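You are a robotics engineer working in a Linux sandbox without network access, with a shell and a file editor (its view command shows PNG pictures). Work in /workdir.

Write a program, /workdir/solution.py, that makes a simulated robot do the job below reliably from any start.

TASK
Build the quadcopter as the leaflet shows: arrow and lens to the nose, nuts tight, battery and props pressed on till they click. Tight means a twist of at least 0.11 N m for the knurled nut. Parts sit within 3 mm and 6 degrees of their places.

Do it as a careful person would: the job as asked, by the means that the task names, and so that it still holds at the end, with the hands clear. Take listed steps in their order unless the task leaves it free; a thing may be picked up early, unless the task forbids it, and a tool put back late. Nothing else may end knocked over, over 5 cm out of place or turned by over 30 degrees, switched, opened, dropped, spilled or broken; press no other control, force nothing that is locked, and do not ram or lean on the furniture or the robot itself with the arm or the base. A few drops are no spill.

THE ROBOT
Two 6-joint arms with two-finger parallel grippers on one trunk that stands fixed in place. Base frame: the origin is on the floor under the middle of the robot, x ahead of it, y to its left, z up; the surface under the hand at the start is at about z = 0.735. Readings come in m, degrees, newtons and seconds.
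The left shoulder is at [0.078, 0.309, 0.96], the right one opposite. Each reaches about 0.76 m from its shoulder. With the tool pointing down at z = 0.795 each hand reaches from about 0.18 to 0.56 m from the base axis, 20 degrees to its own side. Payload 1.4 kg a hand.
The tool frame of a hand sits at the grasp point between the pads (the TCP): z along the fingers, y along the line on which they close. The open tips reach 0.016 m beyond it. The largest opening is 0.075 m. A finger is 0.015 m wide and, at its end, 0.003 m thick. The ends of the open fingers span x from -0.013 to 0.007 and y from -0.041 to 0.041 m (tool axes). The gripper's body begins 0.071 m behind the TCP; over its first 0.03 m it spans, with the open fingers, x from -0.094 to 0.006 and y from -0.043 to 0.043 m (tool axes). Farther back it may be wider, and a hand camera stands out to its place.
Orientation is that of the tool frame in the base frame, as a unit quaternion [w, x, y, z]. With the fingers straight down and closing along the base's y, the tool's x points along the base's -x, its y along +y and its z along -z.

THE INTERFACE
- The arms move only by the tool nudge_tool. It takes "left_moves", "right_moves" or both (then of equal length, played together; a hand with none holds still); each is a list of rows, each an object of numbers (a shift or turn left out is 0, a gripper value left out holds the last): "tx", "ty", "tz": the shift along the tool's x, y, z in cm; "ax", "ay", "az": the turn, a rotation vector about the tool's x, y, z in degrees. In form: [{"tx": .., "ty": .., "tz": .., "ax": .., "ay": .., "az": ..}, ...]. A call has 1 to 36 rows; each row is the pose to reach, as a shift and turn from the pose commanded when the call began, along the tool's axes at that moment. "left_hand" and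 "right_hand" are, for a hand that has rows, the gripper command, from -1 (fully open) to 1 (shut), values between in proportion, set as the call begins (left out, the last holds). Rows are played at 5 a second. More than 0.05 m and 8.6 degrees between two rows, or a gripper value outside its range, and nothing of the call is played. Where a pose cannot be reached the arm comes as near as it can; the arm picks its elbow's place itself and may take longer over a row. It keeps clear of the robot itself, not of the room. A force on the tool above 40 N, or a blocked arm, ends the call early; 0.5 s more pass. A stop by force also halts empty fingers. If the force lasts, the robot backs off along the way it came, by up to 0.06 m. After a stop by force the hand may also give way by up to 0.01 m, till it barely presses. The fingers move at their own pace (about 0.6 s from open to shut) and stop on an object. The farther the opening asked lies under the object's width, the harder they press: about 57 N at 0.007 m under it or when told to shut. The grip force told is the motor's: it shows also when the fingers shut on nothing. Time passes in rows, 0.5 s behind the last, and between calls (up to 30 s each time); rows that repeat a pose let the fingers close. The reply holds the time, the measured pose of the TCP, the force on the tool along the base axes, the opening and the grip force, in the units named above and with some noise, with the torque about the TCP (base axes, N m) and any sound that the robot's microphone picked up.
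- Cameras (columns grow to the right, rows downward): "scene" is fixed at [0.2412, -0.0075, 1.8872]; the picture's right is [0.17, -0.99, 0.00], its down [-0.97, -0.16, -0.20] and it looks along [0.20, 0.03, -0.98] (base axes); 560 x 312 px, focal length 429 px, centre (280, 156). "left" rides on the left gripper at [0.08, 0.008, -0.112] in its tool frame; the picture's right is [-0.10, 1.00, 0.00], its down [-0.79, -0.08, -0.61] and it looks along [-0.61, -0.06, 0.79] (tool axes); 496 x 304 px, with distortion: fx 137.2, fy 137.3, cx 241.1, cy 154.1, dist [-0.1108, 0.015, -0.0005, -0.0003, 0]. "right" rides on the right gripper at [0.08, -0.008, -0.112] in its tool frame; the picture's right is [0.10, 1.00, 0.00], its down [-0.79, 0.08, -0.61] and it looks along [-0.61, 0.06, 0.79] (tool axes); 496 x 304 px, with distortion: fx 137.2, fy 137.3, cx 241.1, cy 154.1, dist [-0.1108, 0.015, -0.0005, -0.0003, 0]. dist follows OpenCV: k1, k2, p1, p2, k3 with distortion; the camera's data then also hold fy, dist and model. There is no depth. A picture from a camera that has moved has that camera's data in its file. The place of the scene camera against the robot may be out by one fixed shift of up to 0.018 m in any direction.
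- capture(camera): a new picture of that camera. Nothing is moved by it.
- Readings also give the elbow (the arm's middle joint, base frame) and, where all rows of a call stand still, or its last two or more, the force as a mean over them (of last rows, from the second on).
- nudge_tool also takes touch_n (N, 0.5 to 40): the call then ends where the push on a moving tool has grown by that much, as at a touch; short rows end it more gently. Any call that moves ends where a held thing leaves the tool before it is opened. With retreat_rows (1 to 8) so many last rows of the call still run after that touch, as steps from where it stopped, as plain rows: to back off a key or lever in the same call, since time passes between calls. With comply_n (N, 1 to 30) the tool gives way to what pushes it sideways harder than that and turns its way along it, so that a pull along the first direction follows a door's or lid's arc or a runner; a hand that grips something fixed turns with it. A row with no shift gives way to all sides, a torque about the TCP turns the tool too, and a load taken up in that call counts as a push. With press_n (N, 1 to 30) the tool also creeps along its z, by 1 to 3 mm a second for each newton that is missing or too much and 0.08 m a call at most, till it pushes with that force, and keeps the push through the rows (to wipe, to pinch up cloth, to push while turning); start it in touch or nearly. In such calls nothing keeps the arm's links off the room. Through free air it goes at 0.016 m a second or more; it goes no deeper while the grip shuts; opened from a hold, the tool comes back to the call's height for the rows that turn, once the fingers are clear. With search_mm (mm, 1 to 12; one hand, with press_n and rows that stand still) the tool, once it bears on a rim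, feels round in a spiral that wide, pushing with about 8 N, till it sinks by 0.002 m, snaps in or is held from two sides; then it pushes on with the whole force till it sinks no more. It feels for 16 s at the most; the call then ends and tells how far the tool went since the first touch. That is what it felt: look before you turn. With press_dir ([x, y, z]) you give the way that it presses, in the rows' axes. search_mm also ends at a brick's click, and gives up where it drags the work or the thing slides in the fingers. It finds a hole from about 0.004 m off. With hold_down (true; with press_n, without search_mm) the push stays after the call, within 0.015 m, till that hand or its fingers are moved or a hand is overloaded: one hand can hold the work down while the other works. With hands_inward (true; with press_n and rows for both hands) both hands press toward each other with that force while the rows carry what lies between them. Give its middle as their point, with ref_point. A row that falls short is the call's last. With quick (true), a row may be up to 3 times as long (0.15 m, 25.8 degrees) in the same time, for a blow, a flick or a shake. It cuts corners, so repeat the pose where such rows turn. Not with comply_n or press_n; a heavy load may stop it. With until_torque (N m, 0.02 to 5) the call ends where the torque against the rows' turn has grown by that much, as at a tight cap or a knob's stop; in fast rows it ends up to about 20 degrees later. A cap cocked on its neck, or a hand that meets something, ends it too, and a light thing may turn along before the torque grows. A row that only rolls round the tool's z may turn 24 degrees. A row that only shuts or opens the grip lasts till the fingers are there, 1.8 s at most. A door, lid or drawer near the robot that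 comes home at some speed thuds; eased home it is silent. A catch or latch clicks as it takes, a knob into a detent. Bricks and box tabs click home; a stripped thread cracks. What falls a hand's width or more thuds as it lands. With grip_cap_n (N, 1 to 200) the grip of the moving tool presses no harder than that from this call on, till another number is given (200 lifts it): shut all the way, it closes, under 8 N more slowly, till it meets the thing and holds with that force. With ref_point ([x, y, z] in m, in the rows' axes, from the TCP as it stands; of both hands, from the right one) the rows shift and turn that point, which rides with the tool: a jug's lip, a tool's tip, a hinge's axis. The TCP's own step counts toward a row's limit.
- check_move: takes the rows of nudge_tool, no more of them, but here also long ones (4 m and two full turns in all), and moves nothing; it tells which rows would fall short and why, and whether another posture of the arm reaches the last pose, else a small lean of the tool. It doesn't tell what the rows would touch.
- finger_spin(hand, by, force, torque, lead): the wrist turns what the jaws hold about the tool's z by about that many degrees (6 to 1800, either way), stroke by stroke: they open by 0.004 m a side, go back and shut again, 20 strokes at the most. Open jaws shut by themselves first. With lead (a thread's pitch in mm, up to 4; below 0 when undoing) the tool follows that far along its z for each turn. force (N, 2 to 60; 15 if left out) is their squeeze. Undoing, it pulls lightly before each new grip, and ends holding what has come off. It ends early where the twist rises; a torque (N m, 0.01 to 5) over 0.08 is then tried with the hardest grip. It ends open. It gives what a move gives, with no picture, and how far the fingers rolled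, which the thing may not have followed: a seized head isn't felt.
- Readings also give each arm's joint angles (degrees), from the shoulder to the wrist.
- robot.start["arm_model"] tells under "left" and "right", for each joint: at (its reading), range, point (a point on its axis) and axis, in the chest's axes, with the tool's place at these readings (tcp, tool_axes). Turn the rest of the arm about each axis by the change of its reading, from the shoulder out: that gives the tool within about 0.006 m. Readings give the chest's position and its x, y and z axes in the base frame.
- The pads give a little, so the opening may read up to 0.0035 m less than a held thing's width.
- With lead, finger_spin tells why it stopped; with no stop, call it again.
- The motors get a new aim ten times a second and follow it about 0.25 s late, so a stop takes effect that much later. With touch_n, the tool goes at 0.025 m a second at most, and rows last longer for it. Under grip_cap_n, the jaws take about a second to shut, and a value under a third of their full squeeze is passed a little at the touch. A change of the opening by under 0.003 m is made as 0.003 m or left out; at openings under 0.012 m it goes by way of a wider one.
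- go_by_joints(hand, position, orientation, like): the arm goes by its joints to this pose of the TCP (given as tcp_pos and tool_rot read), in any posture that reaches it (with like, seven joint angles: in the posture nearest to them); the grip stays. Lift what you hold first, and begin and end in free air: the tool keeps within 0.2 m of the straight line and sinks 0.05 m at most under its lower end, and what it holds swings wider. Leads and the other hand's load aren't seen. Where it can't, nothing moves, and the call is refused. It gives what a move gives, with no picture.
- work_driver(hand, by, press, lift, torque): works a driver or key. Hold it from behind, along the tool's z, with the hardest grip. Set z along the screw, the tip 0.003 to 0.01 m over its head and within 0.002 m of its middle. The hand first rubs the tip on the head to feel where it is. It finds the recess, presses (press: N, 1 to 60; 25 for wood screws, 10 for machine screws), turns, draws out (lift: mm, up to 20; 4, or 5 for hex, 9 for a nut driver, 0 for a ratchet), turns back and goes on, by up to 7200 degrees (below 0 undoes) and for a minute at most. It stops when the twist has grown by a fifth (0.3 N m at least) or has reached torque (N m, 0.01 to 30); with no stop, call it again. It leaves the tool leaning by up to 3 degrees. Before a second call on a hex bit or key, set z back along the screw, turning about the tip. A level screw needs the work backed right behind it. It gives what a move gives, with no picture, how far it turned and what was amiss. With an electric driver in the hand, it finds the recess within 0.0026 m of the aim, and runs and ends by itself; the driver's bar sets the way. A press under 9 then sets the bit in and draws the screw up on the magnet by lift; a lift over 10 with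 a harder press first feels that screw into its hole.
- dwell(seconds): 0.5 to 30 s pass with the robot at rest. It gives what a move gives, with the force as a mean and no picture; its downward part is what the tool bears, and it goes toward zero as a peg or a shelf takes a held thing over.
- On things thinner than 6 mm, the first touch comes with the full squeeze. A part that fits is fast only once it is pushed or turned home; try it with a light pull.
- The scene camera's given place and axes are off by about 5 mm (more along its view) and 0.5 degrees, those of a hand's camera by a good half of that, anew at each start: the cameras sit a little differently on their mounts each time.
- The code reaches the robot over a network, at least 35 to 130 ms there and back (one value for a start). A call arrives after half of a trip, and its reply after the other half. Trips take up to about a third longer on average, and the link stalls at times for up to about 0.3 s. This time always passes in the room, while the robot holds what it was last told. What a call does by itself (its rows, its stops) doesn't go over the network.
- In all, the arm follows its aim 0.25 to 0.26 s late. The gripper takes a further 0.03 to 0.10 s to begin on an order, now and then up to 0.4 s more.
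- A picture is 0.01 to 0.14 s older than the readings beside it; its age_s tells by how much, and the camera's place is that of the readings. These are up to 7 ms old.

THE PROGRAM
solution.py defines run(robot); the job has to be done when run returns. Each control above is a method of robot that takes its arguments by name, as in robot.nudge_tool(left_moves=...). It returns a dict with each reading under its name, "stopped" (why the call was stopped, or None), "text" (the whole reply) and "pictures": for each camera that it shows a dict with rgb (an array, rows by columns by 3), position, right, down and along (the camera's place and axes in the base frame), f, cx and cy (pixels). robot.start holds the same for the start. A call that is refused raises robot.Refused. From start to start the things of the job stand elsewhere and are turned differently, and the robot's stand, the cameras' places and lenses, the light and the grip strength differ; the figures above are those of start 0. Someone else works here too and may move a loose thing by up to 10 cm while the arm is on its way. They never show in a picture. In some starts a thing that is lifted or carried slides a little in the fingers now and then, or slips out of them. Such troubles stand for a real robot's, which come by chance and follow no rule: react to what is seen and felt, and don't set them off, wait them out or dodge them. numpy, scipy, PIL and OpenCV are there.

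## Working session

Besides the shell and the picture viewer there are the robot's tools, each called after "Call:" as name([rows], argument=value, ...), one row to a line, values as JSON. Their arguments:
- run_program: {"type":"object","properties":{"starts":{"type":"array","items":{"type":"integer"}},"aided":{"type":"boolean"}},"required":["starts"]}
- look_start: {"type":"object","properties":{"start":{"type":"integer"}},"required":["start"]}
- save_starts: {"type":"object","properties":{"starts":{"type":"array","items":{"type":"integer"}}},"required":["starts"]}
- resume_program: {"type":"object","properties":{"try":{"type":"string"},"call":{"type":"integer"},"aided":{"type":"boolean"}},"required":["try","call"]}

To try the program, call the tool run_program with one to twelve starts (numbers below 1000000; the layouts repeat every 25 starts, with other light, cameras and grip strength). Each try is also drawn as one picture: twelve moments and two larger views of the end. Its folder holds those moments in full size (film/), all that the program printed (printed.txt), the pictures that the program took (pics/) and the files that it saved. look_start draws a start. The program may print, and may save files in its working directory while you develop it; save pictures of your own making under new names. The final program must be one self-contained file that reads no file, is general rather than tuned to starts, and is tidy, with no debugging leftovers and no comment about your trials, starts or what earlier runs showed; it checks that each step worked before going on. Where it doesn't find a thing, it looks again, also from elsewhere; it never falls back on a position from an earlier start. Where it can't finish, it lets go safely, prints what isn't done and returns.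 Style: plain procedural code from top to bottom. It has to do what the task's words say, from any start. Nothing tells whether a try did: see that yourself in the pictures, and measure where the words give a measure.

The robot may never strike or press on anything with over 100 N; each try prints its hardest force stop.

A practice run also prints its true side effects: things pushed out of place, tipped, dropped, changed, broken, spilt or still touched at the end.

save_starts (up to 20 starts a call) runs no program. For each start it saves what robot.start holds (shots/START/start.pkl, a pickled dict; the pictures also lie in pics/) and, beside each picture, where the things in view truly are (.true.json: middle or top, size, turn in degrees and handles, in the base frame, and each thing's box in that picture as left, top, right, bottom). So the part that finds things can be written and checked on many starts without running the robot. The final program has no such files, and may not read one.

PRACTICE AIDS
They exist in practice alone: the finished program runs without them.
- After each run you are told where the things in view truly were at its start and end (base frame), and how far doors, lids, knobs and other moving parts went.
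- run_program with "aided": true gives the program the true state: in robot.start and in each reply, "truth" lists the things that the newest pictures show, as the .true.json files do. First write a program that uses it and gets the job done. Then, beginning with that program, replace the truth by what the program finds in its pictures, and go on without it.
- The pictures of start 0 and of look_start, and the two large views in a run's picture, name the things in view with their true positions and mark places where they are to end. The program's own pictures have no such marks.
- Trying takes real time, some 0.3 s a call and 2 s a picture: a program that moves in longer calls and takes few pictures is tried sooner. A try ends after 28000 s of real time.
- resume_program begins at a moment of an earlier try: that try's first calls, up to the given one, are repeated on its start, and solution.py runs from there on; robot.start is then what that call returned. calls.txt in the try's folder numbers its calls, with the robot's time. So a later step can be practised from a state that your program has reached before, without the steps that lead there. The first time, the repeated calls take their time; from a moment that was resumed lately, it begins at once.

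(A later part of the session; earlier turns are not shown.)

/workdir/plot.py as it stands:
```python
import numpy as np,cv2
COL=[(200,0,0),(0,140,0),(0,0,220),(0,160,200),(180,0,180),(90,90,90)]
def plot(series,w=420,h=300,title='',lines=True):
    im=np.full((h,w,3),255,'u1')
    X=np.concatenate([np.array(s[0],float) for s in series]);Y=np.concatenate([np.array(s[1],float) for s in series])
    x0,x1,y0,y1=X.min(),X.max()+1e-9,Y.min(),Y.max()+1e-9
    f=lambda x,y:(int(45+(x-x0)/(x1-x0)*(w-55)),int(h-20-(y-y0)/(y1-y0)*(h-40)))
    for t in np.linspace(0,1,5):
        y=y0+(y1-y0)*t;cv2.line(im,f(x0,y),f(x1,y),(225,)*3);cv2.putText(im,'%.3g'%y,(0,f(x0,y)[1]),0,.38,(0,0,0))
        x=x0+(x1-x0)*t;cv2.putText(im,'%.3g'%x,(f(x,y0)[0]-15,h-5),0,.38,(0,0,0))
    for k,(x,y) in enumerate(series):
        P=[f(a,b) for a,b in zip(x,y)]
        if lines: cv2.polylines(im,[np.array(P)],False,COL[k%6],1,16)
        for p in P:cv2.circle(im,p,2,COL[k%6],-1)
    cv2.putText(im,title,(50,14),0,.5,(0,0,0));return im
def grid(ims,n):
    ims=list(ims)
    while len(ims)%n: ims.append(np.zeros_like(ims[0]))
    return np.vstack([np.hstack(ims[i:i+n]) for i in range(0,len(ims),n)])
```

```bash
cd /workdir && cat src/l_plan.py
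```

```text
# ---------------------------------------------------------------- planning how to take a part and where to put it

def spun(p, degrees):
    return pose(R=turn(2, degrees)) @ pose(np.array(p) * MM)


def placed(p, degrees=0):
    return pose(np.array(p) * MM, turn(2, degrees))


def circuit_holds(width):
    return [(spun((x, 0, 3.6), a), width, (30, -3, 4), abs(x) / 100 + (abs(x) > 12))
            for x in (-15, -12, -6, 0, 6, 12, 15) for a in (0, 90)]


# Ways to hold each kind: the middle between the pads (they close along its y), the width there, how far from that
# middle the fingertips may go sideways, down and up (mm), and a cost.
PROP_HOLDS = ([(placed((0, 0, 8.5), a), 14.4, (6.6, -7, 10), abs(a) / 200) for a in range(-45, 46, 15)]
              + [(placed((0, 0, 11), a), 14.4, (6.6, low, 8), cost) for a in range(60, 121, 15)
                 for low, cost in ((-3.4, .4), (-2, 1.5))]
              + [(placed((0, 0, 4), a), 14.4, (6.6, -3, 2.5), 1.5) for a in (-30, 0, 30)]
              + [(pose((0, 0, 10 * MM), turn(0, 90)), 20, (30, -6.6, 6.6), 1)])
HOLDS = {
    'arm': [(placed((x, 0, 2.5)), 16, (30, -2, 2.5), abs(x - 25) / 100) for x in (-18, -3, 12, 25, 40, 55)]
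    + [(placed((ARM_LENGTH, 0, z), a), 28, (13, low, 14), cost) for a in range(0, 180, 15)
       for z, low, cost in ((16, -8.5, 2.5), (19.5, -8, 4))],
    'clamp': [(spun((x, 0, 1.5), a), width, (30, low, 2), cost + (low > -2) * .2) for low in (-1, -3.5)
              for x, width, cost, turns in [(36, 13.4, .3, range(45, 360, 90))] + [(x, 46, 0, (0, 90)) for x in (-8, 0, 8)]
              for a in turns],
    'driver': circuit_holds(44),
    'camera': [(placed((0, 0, 15.5)), 20, (12, -7, 7), 0), (placed((-5.5, 0, 15.5), 90), 31, (9, -7, 7), .5)],
    'autopilot': circuit_holds(41),
    'deck': [(placed((x, 0, 27.5)), 44, (30, -9, 9), abs(x) / 100) for x in (-6, 0, 6)]
    + [(placed((0, y, 34), 90), 27.8, (9, -4.3, 9), 2) for y in (-17.9, 17.9)]
    + [(placed((x, y, 27.5), 90), 19, (7, -9, 9), 6) for x in (-29, 29) for y in (-34, 34)],
    'nut': [(placed((0, 0, z), a), 16.5, (7.6, low, 11 - z), cost) for a in range(0, 180, 15)
            for z, low, cost in ((7.5, -6, 0), (9, -3, 1), (4.5, -3.5, 1))]
    + [(pose((0, 0, 6 * MM), turn(0, 90)), 12, (7, -7, 7), 1)],
    'battery': [(placed((x, 0, 20)), 32, (30, -8, 7), (x / 25) ** 2) for x in (-27, -18, -9, 0, 9, 18, 27)],
    'green prop': PROP_HOLDS, 'orange prop': PROP_HOLDS}
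# Where each kind belongs, by what steps it may be turned there, and how high above that it is still free (mm).
SEATS = {
    'arm': ([spun((STUD * 2 ** .5, 0, 3), a) for a in (45, -45, 135, -135)], 360, STUD_TOP - 3),
    'clamp': ([placed((0, 0, 8))], 90, STUD_TOP - 8),
    'driver': ([placed((0, 0, 11))], 90, POST_TOP - 11),
    'camera': ([placed((-59, 0, 3))], 360, 6.3),
    'autopilot': ([placed((0, 0, 19))], 360, POST_TOP - 19),
    'deck': ([placed((0, 0, 11))], 360, STUD_TOP - 11),
    'nut': ([spun((STUD, STUD, 40), a) for a in (0, -90, 90, 180)], 15, STUD_TOP - 40),
    'battery': ([placed((0, 0, 40))], 180, 9),
    'green prop': ([spun((MOTOR * 2 ** .5, 0, 27.2), a) for a in (45, -135)], 15, SHAFT_TOP - 27.2),
    'orange prop': ([spun((MOTOR * 2 ** .5, 0, 27.2), a) for a in (-45, 135)], 15, SHAFT_TOP - 27.2)}
CARRIERS = {**dict.fromkeys(KIT, 'frame'), 'battery': 'deck', 'green prop': 'arm', 'orange prop': 'arm'}
CLIPPED = ('battery', 'green prop', 'orange prop')
TIP_CORNERS = np.array([[-4.5, 0, 16], [5.8, 0, 16]]) * MM
GRASPS = {}


def site_distances():
    """For each cell of the table: how many mm it lies from where the frame and the motor arms come to be."""
    free = np.ones(MAP_SIZE, np.uint8)
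    for kind, T in [('frame', np.eye(4))] + [('arm', seat) for seat in SEATS['arm'][0]]:
        free[top_heights(SHAPES[kind], T)[0]] = 0
    return cv2.distanceTransform(free, cv2.DIST_L2, 5)


FROM_SITE = site_distances()


def grasps_for(kind):
    """Tool poses in the part's frame at which the fingers meet it only with their pads; their widths and costs."""
    if kind not in GRASPS:
        found = []
        R = np.concatenate([turn(1, np.r_[-180:180:5, -62.5, 62.5]) @ turn(2, roll) @ DOWN for roll in (0, 180)])
        for middle, width, limits, cost in HOLDS[kind]:
            (sideways, low, high), ahead, p = np.array(limits) * MM, R[:, :, 2], -R @ PAD
            tips, way = carry(pose(p, R), TIP_CORNERS), np.sign(ahead[:, :1].round(2))
            p[:, 0] -= way[:, 0] * ((tips[..., 0] * way).max(1) - sideways).clip(0)
            p[:, 2] += np.where(ahead[:, 2] < 0.2, (low - tips[..., 2].min(1)).clip(0), (high - tips[..., 2].max(1)).clip(None, 0))
            G = middle @ pose(p, R)
            x, y, z = np.moveaxis(carry(inverse(G), SKIN[kind]) / MM, -1, 0)
            back, front, thick = (np.interp(z, FINGER_LEVELS, v) for v in FINGER_SIZES)
            beside = abs(y) - width / 2
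            met = (x > back - 1) & (x < front + 1) & (z < 17) & ((beside > 0.9) & (beside < 6 + thick) | (z < -58))
            found += [(T, width * MM, cost) for T in G[~met.any(1)]]
        GRASPS[kind] = [np.array(column) for column in zip(*found)]
    return GRASPS[kind]


def carrier_of(kind, seat):
    """The fitted part that bears a seat."""
    return min((name for name, thing in THINGS.items() if thing['placed'] and thing['kind'] == CARRIERS[kind]),
               key=lambda name: np.linalg.norm((THINGS[name]['seat'] - seat)[:2, 3]), default='frame')


def seat_now(kind, seat):
    """Where a seat of the leaflet is at present, since the frame has play in its jig."""
    carrier = THINGS[carrier_of(kind, seat)]
    return carrier['T'] @ inverse(carrier['seat']) @ seat


def free_seats(kind):
    """The poses in which one more part of a kind may end, and their costs: far ones first, props along their arms."""
    seats, step, _ = SEATS[kind]
    taken = [thing['seat'][:3, 3] for thing in THINGS.values() if thing['kind'] == kind and thing['placed']]
    options = [(seat, a) for seat in seats if not any(np.allclose(seat[:3, 3], p) for p in taken)
               for a in range(0, 360, step)]
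    near = np.array([seat[0, 3] < max(other[0, 3] for other, _ in options) - 0.02 for seat, _ in options])
    costs = 0.3 * abs(np.sin(np.radians([a for _, a in options]))) * ('prop' in kind) + near * (0.4 if kind == 'nut' else 15)
    return [seat @ placed((0, 0, 0), a) for seat, a in options], costs


def overhangs(name, seats):
    """Whether a part at each of the seats would hang over, or nearly, another one that is yet to be picked up."""
    loose = heights([other for other, thing in THINGS.items() if thing['placed'] or other == name]) > WORLD['bare']
    return height_at(widened(loose.astype(np.uint8), 20), carry(seats, SKIN[THINGS[name]['kind']][::5])).any(1)


def free_ground(maps):
    """Points of the board with nothing near them."""
    ground = np.mgrid[-0.19:0.15:0.02, -0.4:0.41:0.02, 0:1].reshape(3, -1).T
    return ground[height_at(maps[16], ground) == 0]


def free_spots(name, maps):
    """Level places on the board to set a part down; the poses in which it is let go, and which place each leads to."""
    kind, rng = THINGS[name]['kind'], np.random.default_rng(0)
    edge = cv2.dilate(((heights([name]) < 0) | (FROM_SITE < 24)).astype(np.uint8), np.ones((9, 9)))
    ground, upright = free_ground(maps), lean(place_of(name)) < 40
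    rests, releases, leads_to = [], [], []
    for lying in LYING[kind][:1 if upright else 3]:
        poses = pose(ground[rng.integers(len(ground), size=4000)], turn(2, rng.uniform(0, 360, 4000))) @ lying
        points = carry(poses, SKIN[kind][::7])
        poses = poses[((height_at(maps[8], points) <= 0) & (height_at(edge, points) == 0)).all(1)]
        from_robot = abs(carry(inverse(WORLD['stand']), poses[:, :3, 3]) - [0.3, 0, 0])
        poses = poses[np.argsort(from_robot[:, 0] + 0.7 * from_robot[:, 1] + rng.uniform(0, 0.25, len(poses)))]
        poses = poses[:400 if upright else 130]
        for tip in (0,) if upright else (0, -14, 14, -26, 26):
            tipped = poses @ pose(R=turn(0, tip))
            lowest = carry(tipped[:1], SKIN[kind])[..., 2].min(initial=1)
            releases += [(T, abs(tip) / 40) for T in shifted(tipped, -lowest * UP)]
            leads_to += range(len(rests), len(rests) + len(poses))
        rests += list(poses)
    return releases, leads_to, rests


def reach_costs(hand, tools, rise, care=0.3, push=0.0):
    """For tool poses: what it costs to work there and that much higher; endless where the arm cannot.

    A stretched elbow is unsteady and a slanted hand is weak, which counts as the work needs care or a push.
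    """
    costs, slant = np.full(tools.shape[:-2], np.inf), 180 - lean(tools)
    camera = tools @ np.r_[0.082, 0, -0.114, 1]
    some = (slant < 63.5) & ((camera[..., 2] > 0.019) | (camera[..., 0] < -0.29)) & wrist_over_table(tools)
    q = readings_for(hand, tools[some])
    room, stretch = spare(q), np.clip((85 - q[:, 2]) / 50, 0, 1)
    room[room > 3] = np.minimum(room[room > 3], spare(readings_for(hand, shifted(tools[some][room > 3], rise * UP))))
    cost = (slant[some] / 60) ** 2 * (0.6 + push) + 3 / np.maximum(room, 3) + care * stretch ** 2
    costs[some] = np.where(room > 3, cost, np.inf)
    return costs


def room_costs(maps, tools, widths, putting):
    """What it costs that the open hand comes close to other things, or would be held up some mm short by them."""
    costs = np.full(len(tools), np.inf)
    tight = 3 if putting else 1.2
    levels = [(1, 4, 3.5, 4), (1, 5, tight, 1.2), (2, 6, tight, .5), (2, 8, .6, .2), (4, 10, .6, 0)]
    for mm, gap, short, cost in [(1, 4, 9, 12), (1, 4, 6, 8)] * putting + levels:
        costs[headroom(maps, tools, widths + (min(gap, 5) if putting else gap) * MM, mm) > -short * MM] = cost
    return costs


def skewed(tools, degrees):
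    """Tool poses turned about the upright line through their pads."""
    pads = carry(tools, PAD[None])[..., 0, :]
    return pose(pads, turn(2, degrees)) @ pose(-pads) @ tools


def skew_width(width, degrees):
    """The opening that a part needs when it lies askew between the fingers."""
    a = np.radians(abs(degrees))
    return np.minimum(width / np.cos(a) + 0.03 * np.tan(a), OPEN - 0.005)


def plan(name, aside=False, skew=0):
    """The first move of the cheapest way to get a part to a seat, setting it down between if need be or if told to.

    With a skew the jaws meet the part turned by so many degrees, and may bring it round as they shut.
    """
    kind, holder = THINGS[name]['kind'], THINGS[name]['hand']
    maps, (ideals, seat_costs) = terrain([name]), free_seats(kind)
    seats = np.array([seat_now(kind, seat) for seat in ideals])
    seat_costs = seat_costs + 3 * overhangs(name, seats)
    G, widths, own_costs = grasps_for(kind)
    for failed, width in THINGS[name].get('failed', []):
        others = inverse(failed) @ G
        alike = (np.linalg.norm(others[:, :3, 3], axis=1) < 0.012) & (others.trace(0, 1, 2) > 3.9)
        own_costs = own_costs + 1.5 * alike + 0.4 * (widths == width)
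    if holder:
        G, widths = np.r_[G, [inverse(THINGS[name]['T'])]], np.r_[widths, THINGS[name]['width']]
        own_costs = np.r_[own_costs, 0]
    places, extras, leads_to = np.r_[[place_of(name)], seats], np.r_[np.inf, seat_costs], list(range(len(seats) + 1))
    rise, push = (SEATS[kind][2] + 8) * MM, 3.0 * (kind in CLIPPED)
    costs = np.array([np.r_[reach_costs(hand, places[:1, None] @ G, 0.02),
                            reach_costs(hand, seats[:, None] @ G, rise, 1.5, push)] for hand in SIDE])
    costs[:, 1:] += 4 * (abs(G[:, 1, 1]) < 0.6) * ('prop' in kind)
    for p, T in enumerate(places):
        some = np.nonzero(np.isfinite(costs[:, p]).any(0))[0]
        costs[:, p, some] += room_costs(maps, T @ G[some], widths[some], p > 0) + own_costs[some] * (1 if p else 0.3)
    if skew:
        picks = skewed(places[0] @ G, skew)
        room = room_costs(terrain(), picks, skew_width(widths, skew), False)
        costs[:, 0] = [reach_costs(hand, picks, 0.02) + room + own_costs for hand in SIDE]
    if holder:
        costs[:, 0] = np.inf
        costs[list(SIDE).index(holder), 0, -1] = 0
    ends, checked, best = costs, len(places), None
    for steps in (1, 2, 3):
        if steps == 2:
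            releases, rest_numbers, rests = free_spots(name, maps)
            if not rests:
                break
            leads_to += [len(places) + len(releases) + i for i in rest_numbers + list(range(len(rests)))]
            places = np.r_[places, [T for T, _ in releases], rests]
            extras = np.r_[extras, [cost for _, cost in releases], np.full(len(rests), np.inf)]
        useful = np.nonzero(np.isfinite(ends).any((0, 1)) | (steps == 3) & (np.arange(len(G)) % 2 == 0))[0]
        if not len(useful):
            continue
        costs, seen = np.zeros((2, len(places), len(useful)), np.float32), set()
        costs[:, :checked] = ends[..., useful]
        for some in np.array_split(np.arange(checked, len(places)), 100):
            costs[:, some] = [reach_costs(hand, places[some, None] @ G[useful], 0.02) + 0.3 * own_costs[useful]
                              for hand in SIDE]
        for _ in range(150):
            moves, worth = cheapest_moves(costs, extras, 3 * (lean(places) > 40), np.array(leads_to), checked, steps, aside)
            visits = {(p, g) for _, g, *pair in moves for p in pair if p >= checked} - seen
            if not visits:
                break
            for p, _ in visits:
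                some = np.nonzero(np.isfinite(costs[:, p]).any(0))[0]
                costs[:, p, some] += room_costs(maps, places[p] @ G[useful[some]], widths[useful[some]], False)
                seen |= {(p, g) for g in some}
        if moves and not visits and (best is None or worth < best['cost']):
            h, g, _, p = moves[0]
            best = {'cost': worth, 'hand': list(SIDE)[h], 'grasp': G[useful[g]], 'width': widths[useful[g]],
                    'to': places[p], 'seat': ideals[p - 1] if p < checked else None, 'steps': len(moves),
                    'skew': skew}
        if best and best['cost'] < steps + 1.9:
            break
    return best


def cheapest_moves(costs, extras, risks, leads_to, seat_count, steps, aside):
    """At most so many moves (hand, grasp, from, to) that lead from place 0 to a seat, and their whole cost.

    The extras are the costs of putting a part at each place, the risks those of going from there straight to a seat.
    """
    is_seat, tables = np.arange(len(extras)) < seat_count, []
    still = np.where(is_seat, 0, np.inf)
    for step in range(steps):
        last = step == steps - 1
        onward = np.where(is_seat & (aside and last), np.inf, extras + still[leads_to]).astype(np.float32)
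        seating, resting = (part.min(1, initial=np.inf) for part in np.split(costs + onward[:, None], [seat_count], 1))
        tables.append((onward, seating, resting))
        if not last:
            least = [(costs + putting[:, None]).min((0, 2)) for putting in (seating, resting)]
            still = np.where(is_seat, 0, 1 + np.minimum(least[0] + risks, least[1]))
    moves, p, worth = [], 0, None
    for onward, seating, resting in tables[::-1]:
        whole = 1 + costs[:, p] + np.minimum(seating + risks[p], resting)
        worth = worth or whole.min()
        if np.isfinite(worth) and not 0 < p < seat_count:
            h, g = np.unravel_index(whole.argmin(), whole.shape)
            moves.append((h, g, p, (costs[h, :, g] + onward + risks[p] * is_seat).argmin()))
            p = leads_to[moves[-1][3]]
    return moves, worth
```

```bash
cd /workdir && cat src/m_skill.py
```

```text
# ---------------------------------------------------------------- taking and setting down

def above(hand, T, height):
    return risen(hand, readings_for(hand, T), height)


def descend(hand, T, start, end):
    """Goes over to the upright line through the tool pose T and down it, between two heights above T."""
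    heights_passed = np.linspace(start, end, 2 + int(abs(start - end) / 0.006))
    first = 3 if tool_pose(hand)[2, 3] - T[2, 3] < start - 0.002 else 1
    return follow(hand, [above(hand, T, h) for h in np.r_[[start] * first, heights_passed[1:]]])


def turn_wrist(hand, step):
    """Turns some joints by small angles, each with a run-up from its higher side, and leaves the others at rest."""
    q, raising = ARMS[hand]['q'], np.where(joint_slopes(hand, ARMS[hand]['q'])[2] < 0, -1, 1)
    run_up = np.where(step != 0, step + 1.5 * raising, 0)
    return follow(hand, [q + run_up] * 2 + list(np.linspace(q + run_up, q + step, 4)[1:]))


def turn_shoulder(hand, rise, firmness=0.0):
    """Raises or lowers the hand by the shoulder alone, with that many degrees to spare against friction."""
    q = ARMS[hand]['q']
    step = np.eye(6)[1] * (rise / joint_slopes(hand, q)[2, 1] - np.sign(rise) * firmness)
    return follow(hand, list(np.linspace(q, q + step, 3 + int(abs(step[1]) / 0.3))[1:]))


def joint_steps(hand, now, goal):
    """The turns of shoulder and wrist that bring a pose riding with the tool to the goal's place and heading.

    Also gives how many mm each of these turns makes up for.
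    """
    J, rows, joints, step = slopes_at(hand, now[:3, 3]), [0, 1, 2, 5], [1, 3, 4, 5], np.zeros(6)
    step[joints] = np.linalg.solve(J[np.ix_(rows, joints)], twist_between(now, goal)[rows])
    return step, abs(step) * np.r_[0, 0, 0, np.linalg.norm(J[:2, 3:5], axis=0) / MM, 0.7]


def widest_gap(maps, T, width):
    """By how much more than a part's width the jaws can open at a tool pose."""
    shut = min(headroom(maps, T, width + 5 * MM, 1), 0)
    return next((mm for mm in (16, 12, 9, 7) if width + mm * MM <= OPEN
                 and headroom(maps, T, width + mm * MM, 2) > shut - 0.001), 5) * MM


def is_there(name, view):
    """Whether a close view shows the part as it is believed to lie; if it clearly lies otherwise, that is noted.

    Glare can hide much of a part, so less is asked of the view each time that the part had to be found again.
    """
    thing = THINGS[name]
    kind, T = thing['kind'], thing['T']
    share = view['fits'].get(name, (0, 0, 0))[1]
    if share > 0.55 and T[2, 3] > 0.022 and lean(T) < 20:
        return True
    found = poses_at(name, carry(T, ANCHOR[kind][None])[0] * [1, 1, 0], [view], 0.012, heights([name]))
    mine = likeness(name, T, [view])[1]
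    dbg('there?', view['fits'].get(name, (0,))[0], share, mine, [(s, lean(F), gap_between(F, T)) for s, F in found[:1]])
    if found and found[0][0] > max(mine + 0.06, 0.35):
        spread = WORLD['spread'].copy()
        note_lying(name, found[0][1])
        if take_in(view['hand'], view, [name], max(share - 0.1, 0.6))[1] >= max(share - 0.1, 0.6):
            return False
        thing['T'], WORLD['spread'] = T, spread
    thing['known'] = min(share, (share + mine) / 1.45) > 0.5 - 0.1 * thing.get('doubted', 0)
    thing['doubted'] = 0 if thing['known'] else thing.get('doubted', 0) + 1
    return thing['known']


def is_held(name):
    """Whether the jaws are still as wide as the part; if not, it is lost."""
    thing = THINGS[name]
    if thing['hand'] and ARMS[thing['hand']]['opening'] < min(thing['width'] - 0.0045, 0.01):
        dbg(name, 'is not between the fingers')
        hand_over(name, None)
        thing['known'] = False
    return bool(thing['hand'])


def reach_down(hand, aim, height, to_ground=False):
    """Lowers open jaws from a height to a tool pose; tells whether nothing has held them up."""
    descend(hand, aim, height, -0.002 * to_ground)
    for _ in range(3):
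        miss = twist_between(tool_pose(hand), aim)
        dbg('down', miss * TW, felt_force(hand), ARMS[hand]['q'])
        if np.hypot(*miss[:2]) < 0.003 and -0.0017 < miss[2] < 0.002:
            break
        descend(hand, shifted(aim, miss[:3] * 0.5), 0.008, -0.002 * to_ground)
    return tool_pose(hand)[2, 3] < aim[2, 3] + 0.0047


def grip(hand, width):
    """Shuts the jaws gently and then hard; tells whether they have come down to that width."""
    set_jaws(hand, 0, grip_cap_n=10)
    play(hand, [ARMS[hand]['command']] * 2, grip_cap_n=200, **{hand + '_hand': 1})
    if ARMS[hand]['opening'] > width + 0.0015:
        set_jaws(hand, 0)
    return ARMS[hand]['opening'] < width + 0.0015


def open_and_rise(hand, opening, rise):
    """Opens the jaws and goes straight up.

    Fingers that wedge between other things would lift them, so they are opened anew, less far, and drawn back first.
    """
    set_jaws(hand, opening)
    room = ARMS[hand]['opening']
    if room < opening - 0.0015:
        set_jaws(hand, 0)
        set_jaws(hand, max(room - 0.0015, ARMS[hand]['opening'] + 0.003))
        dbg('the fingers are hemmed in', room / MM, opening / MM, ARMS[hand]['opening'] / MM)
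        tool = tool_pose(hand)
        follow(hand, [readings_for(hand, shifted(tool, -back * tool[:3, 2] * [1, 1, 0])) for back in (0.004, 0.008, 0.011)])
        dbg('drawn back', ARMS[hand]['opening'] / MM, twist_between(tool, tool_pose(hand)) * TW)
    follow(hand, rising(hand, ARMS[hand]['q'], rise, 8))


def take(name, move):
    """Takes a part with the planned grasp; tells whether it is held that way."""
    hand, grasp, skew, width = move['hand'], move['grasp'], move['skew'], skew_width(move['width'], move['skew'])
    thing, maps = THINGS[name], terrain([name])
    aim = skewed(thing['T'] @ grasp, skew)
    gap = widest_gap(maps, aim, width)
    if not travel(hand, above(hand, aim, 0.06), **{hand + '_hand': grip_value(width + gap)}):
        return False
    view = look(hand)
    if not is_there(name, view):
        return False
    descend(hand, skewed(thing['T'] @ grasp, skew), 0.055, 0.02)
    thing['wary'] = look(hand)['fits'][name][1] < 0.55 * view['fits'][name][1] and not thing.get('wary')
    if thing['wary']:
        return False
    aim = skewed(thing['T'] @ grasp, skew)
    if not (reach_down(hand, aim, 0.016, headroom(maps, aim, width, 1) < 0.0016) and grip(hand, width)):
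        dbg('the fingers have met something beside', name)
        open_and_rise(hand, width + gap, 0.04)
        thing.setdefault('failed', []).append((grasp, move['width']))
        return False
    came_round = ARMS[hand]['opening'] < move['width'] + 0.0015
    thing['T'] = aim @ inverse(grasp) if came_round else thing['T']
    loosen(thing['slot'], spreads(0, (0, 0, skew / 4)))
    hand_over(name, hand)
    thing.update({'width': move['width'] if came_round else ARMS[hand]['opening'] + 0.001, 'just taken': True})
    middle = carry(thing['T'] @ grasp, PAD[None])[0]
    loosen_about(name, PAD, spreads((.3, 3, .3), (1.5, .7, 1.5)))
    A = np.zeros((1, UNKNOWNS))
    A[0, thing['slot']:thing['slot'] + 6] = lever(thing['T'][:3, 3], middle)[1]
    learn(A, -middle[1:2], [0.0002])
    follow(hand, rising(hand, ARMS[hand]['q'], 0.035))
    if not is_held(name):
        thing.setdefault('failed', []).append((grasp, move['width']))
        return False
    share = look(hand)['fits'][name][1]
    dbg('lifted', WORLD['views'][-1]['fits'][name], ARMS[hand]['opening'] / MM, gap_between(inverse(thing['T']), grasp))
    return share > 0.5 and np.less(gap_between(inverse(thing['T']), grasp), 5).all()


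def let_go(name, hand, rise=0.05):
    thing, gap = THINGS[name], widest_gap(terrain(), tool_pose(hand), THINGS[name]['width'])
    hand_over(name, None)
    loosen(thing['slot'], spreads(1, 1.5))
    open_and_rise(hand, thing['width'] + gap, rise)


def set_down(name, T):
    """Sets a held part down at a free place and notes how it has come to lie."""
    thing = THINGS[name]
    hand, aim = thing['hand'], T @ inverse(thing['T'])
    if travel(hand, above(hand, aim, 0.025)) and is_held(name):
        descend(hand, aim, 0.022, -0.002)
        let_go(name, hand, 0.06)
        note_lying(name, rested(thing['kind'], thing['T'], heights([name])))
        loosen(thing['slot'], spreads((1.5, 1.5, 0), (0, 0, 3)))
        is_there(name, look(hand))


# ---------------------------------------------------------------- fitting a held part

# Where to try, in turn: along the camera's view, which is the least sure way, and across it.
TRIES = np.array([(0, 0), (-1.1, 0), (1.1, 0), (0, 0), (-.6, 1), (-.6, -1), (-2.3, 0), (2.3, 0), (.8, 1), (.8, -1)]) * MM
# Half the length and width of what first bears on the studs or the cradle (mm).
FEET = {**dict.fromkeys(KIT, (0, 0)), 'clamp': (STUD, STUD), 'deck': (STUD, STUD), 'driver': (POST, POST),
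        'autopilot': (POST, POST), 'camera': (10, 10), 'battery': (14, 16)}


def pushing(slopes, force=-UP):
    """By how much the joints' commands must lead for a point with these slopes to push with a force, or 1 N down."""
    return np.degrees(force @ slopes[:3]) / STIFFNESS


def goal_of(name, mm=0.0):
    """The pose in which a part is to end, or so far above it."""
    return shifted(seat_now(THINGS[name]['kind'], THINGS[name]['seat']), mm * MM * UP)


def height_over(name, goal):
    return place_of(name)[2, 3] - goal[2, 3]


def aim_at(name, top):
    """From just above, sets the wrist so that the shoulder alone will lower a held part through the pose top.

    Tells whether that could be done by small turns.
    """
    hand, lag = THINGS[name]['hand'], np.zeros(6)
    for i in range(8):
        step, worth = joint_steps(hand, place_of(name), top)
        if abs(step[3:]).max() > 7:
            break
        if height_over(name, top) < 0.0025:
            turn_shoulder(hand, 0.005 - height_over(name, top), 0.15 * i)
        elif worth.max() < 0.4 + 0.05 * i:
            break
        else:
            wanted, moving = ARMS[hand]['q'] + step, worth > 0.3
            turn_wrist(hand, (step + lag) * moving)
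            lag += 0.4 * (wanted - ARMS[hand]['q']) * moving
    dbg('  tuned', i, worth[3:], twist_between(top, place_of(name)) * TW)
    return joint_steps(hand, place_of(name), top)[1].max() < 2.5


def is_in_line(name):
    """Whether a part is on the way that leads down into its seat."""
    miss = twist_between(goal_of(name), place_of(name))
    return miss[2] < (SEATS[THINGS[name]['kind']][2] + 2) * MM and np.hypot(*miss[:2]) < 0.01


def slide_down(name, patience):
    """Lowers a part that has entered toward its seat, shaking it so many times at a place where it sticks."""
    hand, stuck = THINGS[name]['hand'], 0
    while stuck <= patience and is_held(name):
        goal = goal_of(name)
        height = height_over(name, goal)
        if height < (0.0018 if stuck else 0.001) or not is_in_line(name):
            return
        shake = spun((1, 0, 0), 90 * stuck)[:3, 3] * (stuck > 0)
        aim = goal @ pose(shake, turn(2, 1.5 * (-1) ** stuck * (stuck > 0))) @ inverse(THINGS[name]['T'])
        descend(hand, aim, height - 0.002, max(height - 0.012, -0.003) - 0.001 * stuck)
        dbg('   down', twist_between(goal, place_of(name)) * TW, felt_force(hand))
        stuck = 0 if height_over(name, goal) < height - 0.002 else stuck + 1


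def note_blocked(name, top):
    """A held part that cannot be lowered lies with its lowest corner on what it should enter."""
    T, (x, y) = place_of(name), FEET[THINGS[name]['kind']]
    corner = min(carry(T, np.array([(*p, 0) for p in oblong(-x, x, -y, y)]) * MM), key=lambda p: p[2])
    if abs(top[2, 3] - corner[2]) < 0.004:
        learn((lever(T[:3, 3], corner) @ thing_slopes(name))[2:3], [top[2, 3] - corner[2]], [0.0007])


def loosen_motor_arm(prop, degrees):
    """The motor arm that bears a prop's seat may have swung about its holes, and the prop too if it is on."""
    motor_arm = carrier_of(THINGS[prop]['kind'], THINGS[prop]['seat'])
    pivot = carry(THINGS[motor_arm]['T'], np.array([[-HOLE_PITCH / 4 * MM, 0, 0]]))[0]
    loosen_together([motor_arm] + [prop] * THINGS[prop]['placed'], pivot, spreads((.15, .15, 0), (0, 0, degrees)))


def hover_over(name, depth):
    """Brings a held part to just above where it enters its seat, with a look on the way; tells whether it is still held."""
    thing = THINGS[name]
    hand = thing['hand']
    if 'prop' in thing['kind']:
        jostle(0.3, 0.5)
        loosen_motor_arm(name, 1)
    if travel(hand, above(hand, goal_of(name, depth) @ inverse(thing['T']), 0.025)) and is_held(name):
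        look(hand)
        dbg('over', WORLD['views'][-1]['fits'][name], WORLD['views'][-1]['fits']['board'], twist_between(goal_of(name, depth), place_of(name)) * TW, ARMS[hand]['q'])
        descend(hand, goal_of(name, depth) @ inverse(thing['T']), 0.022, 0.006)
        return is_held(name)
    return False


def has_entered(name, top):
    """Whether a held part has sunk below the pose top, and not beside what it should enter."""
    miss = place_of(name)[:3, 3] - top[:3, 3]
    return miss[2] < -0.003 and np.hypot(*miss[:2]) < 0.0065


def rubbing_ways(name):
    """The level steps of a held part for a degree of the first joint, and for one of the wrist that lifts it."""
    J = slopes_at(THINGS[name]['hand'], place_of(name)[:3, 3])
    return J[:3, 0] * [1, 1, 0], J[:3, 3] * [1, 1, 0] * np.sign(J[2, 3])


def rub(name, top, middle):
    """Rubs a part that bears on a shaft from side to side of a middle, while the wrist swings it on, till it sinks."""
    hand = THINGS[name]['hand']
    arm, J, (across, onward) = ARMS[hand], slopes_at(hand, top[:3, 3]), rubbing_ways(name)
    lead, degree = SLACK + 2 * pushing(J), np.linalg.norm(across)
    command, drag = arm['q'] + lead, 0.4
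    centre = arm['q'][0] - (place_of(name)[:3, 3] - middle) @ across / degree ** 2
    for i in range(22):
        side, ahead = (-1) ** i, (place_of(name) - top)[:3, 3] @ unit(onward)
        if height_over(name, top) < -0.003 or ahead > 0.004 or not is_held(name):
            break
        command[0] = centre + side * (0.0042 / degree + drag)
        command[1] = arm['q'][1] + lead[1] + friction_band(hand, arm['q'])[1]
        command[3] += 0.22 * np.sign(J[2, 3])
        play(hand, [(arm['command'] + command) / 2] + [command.copy()] * 2)
        reached = side * (place_of(name)[:3, 3] - middle) @ across / degree
        drag = np.clip(drag + 0.6 * (0.0042 - reached) / degree, 0.15, 1.3)
        dbg('    rub', reached / MM * side, (place_of(name) - top)[:3, 3] @ unit(onward) / MM, height_over(name, top) / MM, drag, felt_force(hand))
    play(hand, [arm['q'] + SLACK] * 2)


def insert(name):
    """Brings a held part over its seat and into it, trying round about if need be; tells whether it has entered."""
    hand, kind, astray = THINGS[name]['hand'], THINGS[name]['kind'], True
    for i, offset in enumerate(TRIES[:6] if 'prop' in kind else TRIES):
        if astray and not hover_over(name, SEATS[kind][2]):
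            return False
        view, top = look(hand), goal_of(name, SEATS[kind][2])
        dbg(' seen', view['fits'][name], view['fits']['board'], offset)
        aim = shifted(top, turn(2, heading(top[:3, 3] - view['T'][:3, 3]))[:, :2] @ offset)
        astray = not aim_at(name, shifted(aim, -0.003 * unit(rubbing_ways(name)[1])) if 'prop' in kind and i else aim)
        if astray:
            set_command(hand)
            continue
        for firmness in (0.3, 0.8):
            if is_held(name) and height_over(name, top) > -0.003:
                turn_shoulder(hand, -height_over(name, top) - 0.005, firmness)
                dbg('  dipped', twist_between(top, place_of(name)) * TW, felt_force(hand))
        if is_held(name) and height_over(name, top) > 0.005:
            dbg('something else is in the way')
            return False
        if is_held(name) and height_over(name, top) > -0.003:
            note_blocked(name, top)
            if 'prop' in kind:
                rub(name, goal_of(name, SEATS[kind][2]), aim[:3, 3])
        if not is_held(name) or has_entered(name, top):
            return is_held(name)
        turn_shoulder(hand, 0.005 - height_over(name, top), 0.1)
        astray = 'prop' in kind or lean(inverse(top) @ place_of(name)) > 2.2
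    return False
```

```bash
cd /workdir && cat src/c_parts.py; cat ov.py | head -60; ls runs/026_start170 | head -30
```

```text
# ---------------------------------------------------------------- the kit, measured in mm

QUARTERS = [pose(R=turn(2, a)) for a in (0, 90, 180, 270)]
STUD, POST, MOTOR = 29, 15.25, 95
STUD_TOP, POST_TOP, SHAFT_TOP = 49.5, 30.5, 34
ARM_LENGTH, HOLE_PITCH = 93.35, 19.43
JIG_TABS = np.array([(-15, 15, 37.6, 47.4), (-15, 15, -47.4, -37.6), (67.5, 76.7, -12, 12), (-86.7, -77.5, -12, 12)])


def bevelled(colour, x, y, height, c):
    wide = mirrored([(-x, y - c), (c - x, y), (x - c, y), (x, y - c)])
    narrow = mirrored([(c - x, y - c - .01), (c - x + .01, y - c), (x - c - .01, y - c), (x - c, y - c - .01)])
    return [loft(colour, narrow, 0, wide, c), slab(colour, wide, c, height - c),
            loft(colour, wide, height - c, narrow, height)]


def board_solids():
    """The project board; its frame has the origin under the quadcopter's middle, x to the tail and z up."""
    solids = [slab('mat', oblong(-213.3, 173.3, -448, 448), -1, 0),
              slab('wood', oblong(-213.3, 173.3, -448, 448), -12, -1)]
    solids += [rod('cork', MOTOR, MOTOR, 12.5, 0, 3, at=Q) for Q in QUARTERS]
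    solids += [slab('grey', oblong(*tab), 0, 4.5) for tab in JIG_TABS]
    return solids + [slab('dark', oblong(x - 20, x + 20, 180, 220), 0, 5.5) for x in (-45, 40)]


def frame_solids():
    mast = pose((58.4, 0, 10.4), turn(1, 28))
    solids = [slab('dark', mirrored([(-44, 20), (-37, 37), (37, 37), (44, 18)]), 0, 3),
              slab('dark', mirrored([(43.99, 18), (67, 11.7)]), 0, 3),
              slab('dark', mirrored([(-77, 11), (-70, 17), (-43.99, 20)]), 0, 3),
              slab('purple', oblong(53, 63.8, -6.7, 6.7), 3, 10.4),
              rod('dark', 0, 0, 1.5, 0, 31.7, at=mast), rod('red', 0, 0, 5.6, 31.7, 48.2, at=mast)]
    for Q in QUARTERS:
        solids += [slab('purple', oblong(10.7, 12.8, -12.8, 12.8), 3, 9.3, pose((-59, 0, 0)) @ Q),
                   rod('silver', STUD, STUD, 2.4, 3, STUD_TOP, at=Q), rod('silver', POST, POST, 1.5, 3, POST_TOP, at=Q)]
    return solids


def arm_solids():
    return [slab('dark', mirrored([(-28.6, 5), (-25, 8), (71.6, 8)]), 0, 5),
            slab('dark', mirrored([(71.59, 8), (86.7, 14), (ARM_LENGTH, 14)]), 0, 5),
            rod('dark', ARM_LENGTH, 0, 14, 0, 9.6), rod('purple', ARM_LENGTH, 0, 13.8, 9.6, 23.3),
            rod('silver', ARM_LENGTH, 0, 2.5, 23.3, SHAFT_TOP - 3)]


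def clamp_solids():
    solids = [slab('silver', oblong(-23, 23, -23, 23), 0, 3), rod('dark', 0, 0, 3.8, 3, 3.05)]
    for Q in QUARTERS:
        solids += [slab('silver', [(13.5, 22.99), (22.99, 13.5), (35.5, 26), (35.5, 35.5), (26, 35.5)], 0, 3, Q),
                   rod('dark', STUD, STUD, 2.55, 3, 3.05, at=Q), rod('dark', POST, POST, 1.8, 3, 3.05, at=Q)]
    return solids


def circuit_solids(colour, half):
    return [slab(colour, oblong(-half, half, -half, half), 2.7, 4.5)] + [
        rod('white', POST, POST, 3.5, z0, z1, at=Q) for Q in QUARTERS for z0, z1 in ((0, 2.7), (4.5, 8))]


def deck_solids():
    solids = [slab('dark', mirrored(half), 26, 29) for half in (
        [(-16.01, 22), (16.01, 22)], [(-40, 19), (-36, 36), (-23, 36), (-16, 22)],
        [(16, 22), (23, 36), (36, 36), (44, 16)], [(-70, 13), (-39.99, 19)])]
    solids += [rod('purple', STUD, STUD, 5, 0, 26, at=Q) for Q in QUARTERS]
    for Q in QUARTERS[::2]:
        solids += [slab('purple', oblong(-13.9, 13.9, 16.8, 19), 29, 38, Q),
                   slab('purple', oblong(37, 39.3, -9.6, 9.6), 29, 33.8, Q)]
    return solids


def prop_solids(colour, pitch):
    return [rod('dark', 0, 0, 7.2, 0, 12.5), rod('dark', 0, 0, 7.2, 12.5, 17, 5.9), rod('dark', 0, 0, 5.9, 17, 20, 2.2)
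            ] + [slab(colour, ring(0, 0, 1) * [31.3, 6.8], -.6, .6, Q @ pose((31.9, 0, 4.9), turn(0, pitch)))
                 for Q in QUARTERS[::2]]


def finger_solids(opening):
    sections = [(16, -4.5, 5.8, .6, 3.2), (0, -13.5, 7.4, -.6, 4.4), (-20, -24, 10.6, -1.1, 6), (-40, -38, 8, .1, 17.5)]
    solids = [slab('hand', oblong(-94, 14, -55, 55), -150, -56)]
    for s in (1, -1):
        outlines = [(oblong(x0, x1, *sorted(s * (opening / MM / 2 + y) for y in ys)), z) for z, x0, x1, *ys in sections]
        solids += [loft('dark', *outlines[i + 1], *outlines[i]) for i in range(2)]
        solids += [loft('hand', *outlines[3], *outlines[2]), loft(
            'hand', oblong(-50, 10, *sorted(s * (opening / MM / 2 + y) for y in (0, 29))), -60, *outlines[3])]
    return solids


SHAPES = {kind: make_shape(solids) for kind, solids in {
    'board': board_solids(),
    'table': [slab('wood', oblong(-230, 400, -600, 600), -40, -12)],
    'frame': frame_solids(),
    'arm': arm_solids(),
    'clamp': clamp_solids(),
    'driver': circuit_solids('blue', 22) + [slab('dark', oblong(-10.7, 10.7, -10.7, 10.7), 4.5, 7.1)],
    'camera': bevelled('yellow', 10, 10, 23, 1.5) + [rod('dark', 0, 0, 5.8, 10, 21, at=pose((0, 0, 15), turn(1, -90)))],
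    'autopilot': circuit_solids('red', 20.5) + [
        slab('dark', oblong(5.5, 14.3, -5.4, 5.4), 4.5, 6), slab('white', oblong(-2.01, 2.9, -3.1, 3.1), 4.5, 4.6),
        slab('white', mirrored([(-12.4, .05), (-2, 8.3)]), 4.5, 4.6)],
    'deck': deck_solids(),
    'nut': [rod('brass', 0, 0, 8.25, 0, 11), rod('brass', 0, 0, 8.25, 11, 12, 7.25), rod('dark', 0, 0, 2.6, 12, 12.05)],
    'battery': bevelled('teal', 36, 16, 28, 3),
    'green prop': prop_solids('green', -17.7),
    'orange prop': prop_solids('orange', 17.7)}.items()}
exec(open('dev.py').read())
run=sys.argv[1];ks=[int(a) for a in sys.argv[3:]]
g=recheck(run,max(ks)+1,n=max(k for k in (int(f.split('ck')[-1][:-4]) for f in glob.glob(f'runs/{run}/ck*.pkl')) if k<min(ks)));V=g['VIEWS'];print(list(V))
ims=[]
for k in ks:
    k=min(V,key=lambda j:abs(j-k));v=V[k];P=carry(v['scene']['fingers'][1],np.array([[0,0,.02]]))[0]
    ims.append(over(v,P,float(sys.argv[2]),400,text=k))
tile(ims,4)
calls.txt
ck121.pkl
ck200.pkl
ck228.pkl
ck272.pkl
ck43.pkl
ck467.pkl
film
film.png
log.pkl
out.txt
pics
printed.txt
solution.py
```

```bash
cd /workdir && sed -n '/MARK clamp/,$p' runs/026_start170/out.txt | cut -c1-260 | head -150; cat dev.py | head -80
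```

```text
[272] MARK clamp t=624 real=785
[272] PLAN clamp right (0.00 0.00) 1 2.6 13.4 45 45
[274] there? 128 0.85 0.31 ((0.28 1.3 (7.2 1.2)))
[277] down (0.19 -1.6 -2.3 -0.42 0.30 -0.11) (1.0 1.3 -0.19) (48 59 74 4.6 91 3.0)
[278] down (-0.44 -0.06 -0.83 -0.27 0.17 -0.00) (1.2 1.2 -0.18) (48 59 74 4.7 91 2.9)
[281] clamp is not between the fingers
[287] PLAN clamp left (0.00 0.00) 1 3.3 13.4 50 50
[289] there? 134 0.70 0.15 ((0.16 1.7 (9.2 1.9)))
[292] down (0.52 -0.31 -0.92 -0.02 0.00 -0.06) (-0.29 0.30 -0.30) (3.0 31 132 -22 58 -31)
[295] clamp is not between the fingers
[299] PLAN clamp left False 2 5.1 46 5.6 5.0
[301] there? 157 0.91 0.40 ((0.40 0.87 (2.6 0.67)))
[304] down (0.17 -1.7 -2.1 -0.18 0.05 -0.16) (0.70 -0.21 -0.19) (18.2 50 80 51 85 -72)
[305] down (0.77 0.83 -0.57 0.13 0.06 0.05) (0.51 0.60 0.01) (18.4 50 80 50 85 -72)
[307] TEXT stopped in row 2 (left hand): the held thing left the tool; the commanded pose is now the measured one
[307] cut short: stopped in row 2 (left hand): the held thing left the tool; the commanded pose is now the measured one
[309] clamp is not between the fingers
[313] PLAN clamp left False 2 5.3 46 9.7 10.0
[315] there? 160 0.91 0.37 ((0.36 1.00 (2.0 0.45)))
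[318] down (0.87 -0.28 -1.3 -0.15 0.09 -0.18) (-0.69 -0.19 -1.1) (14.7 50 80 43 91 14.5)
[320] TEXT stopped in row 2 (left hand): the held thing left the tool; the commanded pose is now the measured one
[320] cut short: stopped in row 2 (left hand): the held thing left the tool; the commanded pose is now the measured one
[322] clamp is not between the fingers
[326] PLAN clamp right (0.00 0.00) 1 5.6 13.4 45 45
[330] there? 128 0.79 0.28 ((0.25 1.4 (7.7 1.2)))
[333] down (-0.81 -2.8 -3.0 -0.45 0.24 -0.13) (-0.10 0.40 0.20) (48 58 75 4.0 92 3.5)
[334] down (0.60 1.3 -1.5 -0.05 -0.04 0.15) (-0.42 -1.7 -0.00) (48 58 76 3.9 92 3.5)
[337] clamp is not between the fingers
[343] PLAN clamp left False 2 6.2 46 21 20.0
[345] there? 172 0.95 0.47 ((0.48 0.75 (1.6 0.22)))
[348] down (-0.37 -0.18 -1.6 -0.01 0.07 -0.03) (-0.01 0.70 1.2) (14.8 49 81 46 70 -71)
[350] TEXT stopped in row 2 (left hand): the held thing left the tool; the commanded pose is now the measured one
[350] cut short: stopped in row 2 (left hand): the held thing left the tool; the commanded pose is now the measured one
[352] clamp is not between the fingers
[356] PLAN clamp left (0.00 0.00) 1 4.5 13.4 52 45
[358] there? 142 0.71 0.19 ((0.17 8.6 (3.6 2.7)))
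[361] down (-2.1 0.25 -2.8 0.16 0.44 -0.03) (-0.30 -0.60 -0.40) (5.7 31 141 -36 62 -33)
[362] down (3.8 -0.58 1.5 0.08 -0.26 -0.03) (-1.4 0.31 -0.62) (5.7 31 142 -37 62 -33)
[363] down (-5.6 0.75 -4.4 0.20 0.84 -0.03) (-0.51 -0.09 0.49) (5.8 31 140 -36 62 -33)
[368] lifted (69 0.66 1.6) 12.6 (2.7 1.2)
[370] clamp has slid in the fingers
[370] over (90 0.67 2.3) (851 0.72 5.5) (-1.5 2.2 23 1.4 -2.0 -0.45) (25 56 65 18.2 76 -15.6)
[372]  seen (111 0.52 0.57) (883 0.69 5.3) (0.00 0.00)
[373]   tuned 1 (0.06 0.27 0.17) (1.5 -1.1 8.0 -0.33 -0.22 0.12)
[374]   dipped (-2.1 0.73 -7.3 0.15 0.99 0.06) (0.91 -0.11 -0.89)
[375]    down (-0.97 0.14 23 0.05 0.32 -0.01) (0.40 -0.20 -0.29)
[376]    down (-1.7 0.82 9.5 0.09 0.41 -0.00) (-0.49 0.80 -0.11)
[377]    down (-0.87 -0.51 0.78 -0.03 0.14 -0.10) (-1.1 0.71 0.38)
[380] seated? 90 0.76 (-0.24 0.29 3.2 -1.1 0.10 -0.49)
[380] PLAN clamp right (0.00 0.00) 1 6.6 13.4 44 45
[384] there? 91 0.69 -0.00 ((0.02 20 (12.1 42)))
[467] MARK end t=1084 real=1239
[469] Not done: clamp, driver, camera, autopilot, deck, nut 1, nut 2, nut 3, nut 4, battery, green prop 1, green prop 2, orange prop 1, orange prop 2.
[469] real 1242 s cpu 127 s
import pickle,json,time,sys,os,glob
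for f in sorted(glob.glob('/workdir/src/*.py')): exec(compile(open(f).read(),f,'exec'))
dbg=lambda *a: print(*a)
from plot import grid,plot
np.set_printoptions(precision=2,suppress=True,linewidth=200)
def show(fn,im): cv2.imwrite(fn,np.ascontiguousarray(im[:,:,::-1]))
def zoom(view,P,size,n=480,pts=(),g=.6):
    P=np.array(P,float);C=view['T'][:3,3];a=unit(P-C);r=unit(np.cross(a,[1e-3,0,1]));d=np.cross(a,r);s=size/n
    u,v=np.meshgrid(np.arange(n)-n/2,np.arange(n)-n/2)
    uv=project(view,P+u[...,None]*r*s+v[...,None]*d*s).astype('f4')
    im=(255*np.clip(cv2.remap(view['image'],uv[...,0],uv[...,1],cv2.INTER_CUBIC)*.7,0,1)**g).astype('u1')
    for px,col in pts:
        if not len(px): continue
        R=rays_through(view,px);R=R[R@a>.1];X=R*(np.linalg.norm(P-C)/(R@a))[:,None]
        for x,y in zip(X@r/s+n/2,X@d/s+n/2):
            if 0<x<n and 0<y<n: cv2.circle(im,(int(x*8),int(y*8)),7,col,-1,16,3)
    return im
def outline(view,scene=None):
    sc=list((scene or view['scene']).values());s=outline_samples(view,sc,[i for i in range(len(sc)) if i!=1])
    return s['pixel'] if s else np.zeros((0,2))
def over(view,P=None,size=.12,n=480,scene=None,text=''):
    px=outline(view,scene)
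    if P is not None: im=zoom(view,P,size,n,[(px,(255,0,0))])
    else:
        k=n/304;im=cv2.resize((255*np.clip(view['image']*.7,0,1)**.6).astype('u1'),None,fx=k,fy=k,interpolation=cv2.INTER_CUBIC)
        for x,y in (px+.5)*k-.5: cv2.circle(im,(int(x*8),int(y*8)),6,(255,0,0),-1,16,3)
    cv2.putText(im,str(text),(4,16),0,.5,(255,255,0),1);return im
TW=np.array([1e3]*3+[57.3]*3)
import types
def unpack(r):
    if isinstance(r,str): return r
    r=dict(r)
    if r.get('pictures'): r['pictures']={c:{**p,'rgb':cv2.imdecode(p['rgb'],1)} for c,p in r['pictures'].items()}
    return r
class Refused(Exception): pass
class End(Exception): pass
POS=[0]
def fake(run,stop=10**9):
    start,log=pickle.load(open(glob.glob(f'/workdir/runs/{run}/log.pkl')[0],'rb'))[:2];POS[0]=0
    def wrap(name):
        def call(**kw):
            if POS[0]>=min(len(log),stop): raise End('end')
            n,k,r=log[POS[0]]
            if n!=name: raise End(f'diverged at {POS[0]}: {n} logged, {name} asked')
            POS[0]+=1
            if isinstance(r,str): raise Refused(r)
            return unpack(r)
        return call
    return types.SimpleNamespace(start=unpack(start),Refused=Refused,log=log,**{n:wrap(n) for n in('nudge_tool','capture','go_by_joints','check_move','finger_spin','dwell')})
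def pics(run,calls,crop=(0,304,100,400),k=1.5,fn='v/a.png',per=4):
    log=fake(run).log;ims=[];base=base_of(run)
    for c in calls:
        while log[c-1-base][0]!='capture': c+=1
        p=list(log[c-1-base][2]['pictures'].values())[0]
        im=cv2.resize(cv2.imdecode(p['rgb'],1)[crop[0]:crop[1],crop[2]:crop[3]],None,fx=k,fy=k,interpolation=cv2.INTER_CUBIC)
        cv2.putText(im,str(c),(4,16),0,.5,(255,255,0),1);ims.append(im)
    while len(ims)%min(per,len(ims)): ims.append(ims[0]*0)
    show(fn,np.vstack([np.hstack(ims[i:i+per]) for i in range(0,len(ims),per)]))
def replay(run,stop):
    """re-run that try's own solution.py on its log up to a call; gives its globals"""
    src=open(f'/workdir/runs/{run}/solution.py').read().split('# ======== development harness')[0]
    g={'print':lambda *a,**k:None,'TW':TW};exec(src,g)
    try: g['run'](fake(run,stop))
    except End as e: print(e)
    for k in('WORLD','ARMS','THINGS'): globals()[k].clear();globals()[k].update(g[k])
    return g
def rerun(run,stop=10**9,patch=''):
    """that try's own solution (with its harness, prints off) on its log; patch may wrap functions"""
    d=glob.glob(f'/workdir/runs/{run}')[0];os.makedirs('/tmp/dry',exist_ok=True);cwd=os.getcwd();os.chdir('/tmp/dry')
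    g={};exec(open(d+'/solution.py').read(),g);g.update(print=lambda *a,**k:None,say=print,POS=POS);exec(patch,g)
    try: g['_run'](g['_proxy'](fake(run,stop)))
    except End as e: print(e)
    os.chdir(cwd)
    for k in('WORLD','ARMS','THINGS'): globals()[k].clear();globals()[k].update(g[k])
    return g
def trace(run):
    """per call: hand, all row commands (joint angles), measured q"""
    r=fake(run);cmd={};out={}
    for i,(n,k,rep) in enumerate(r.log):
        if isinstance(rep,str) or n=='capture': continue
```

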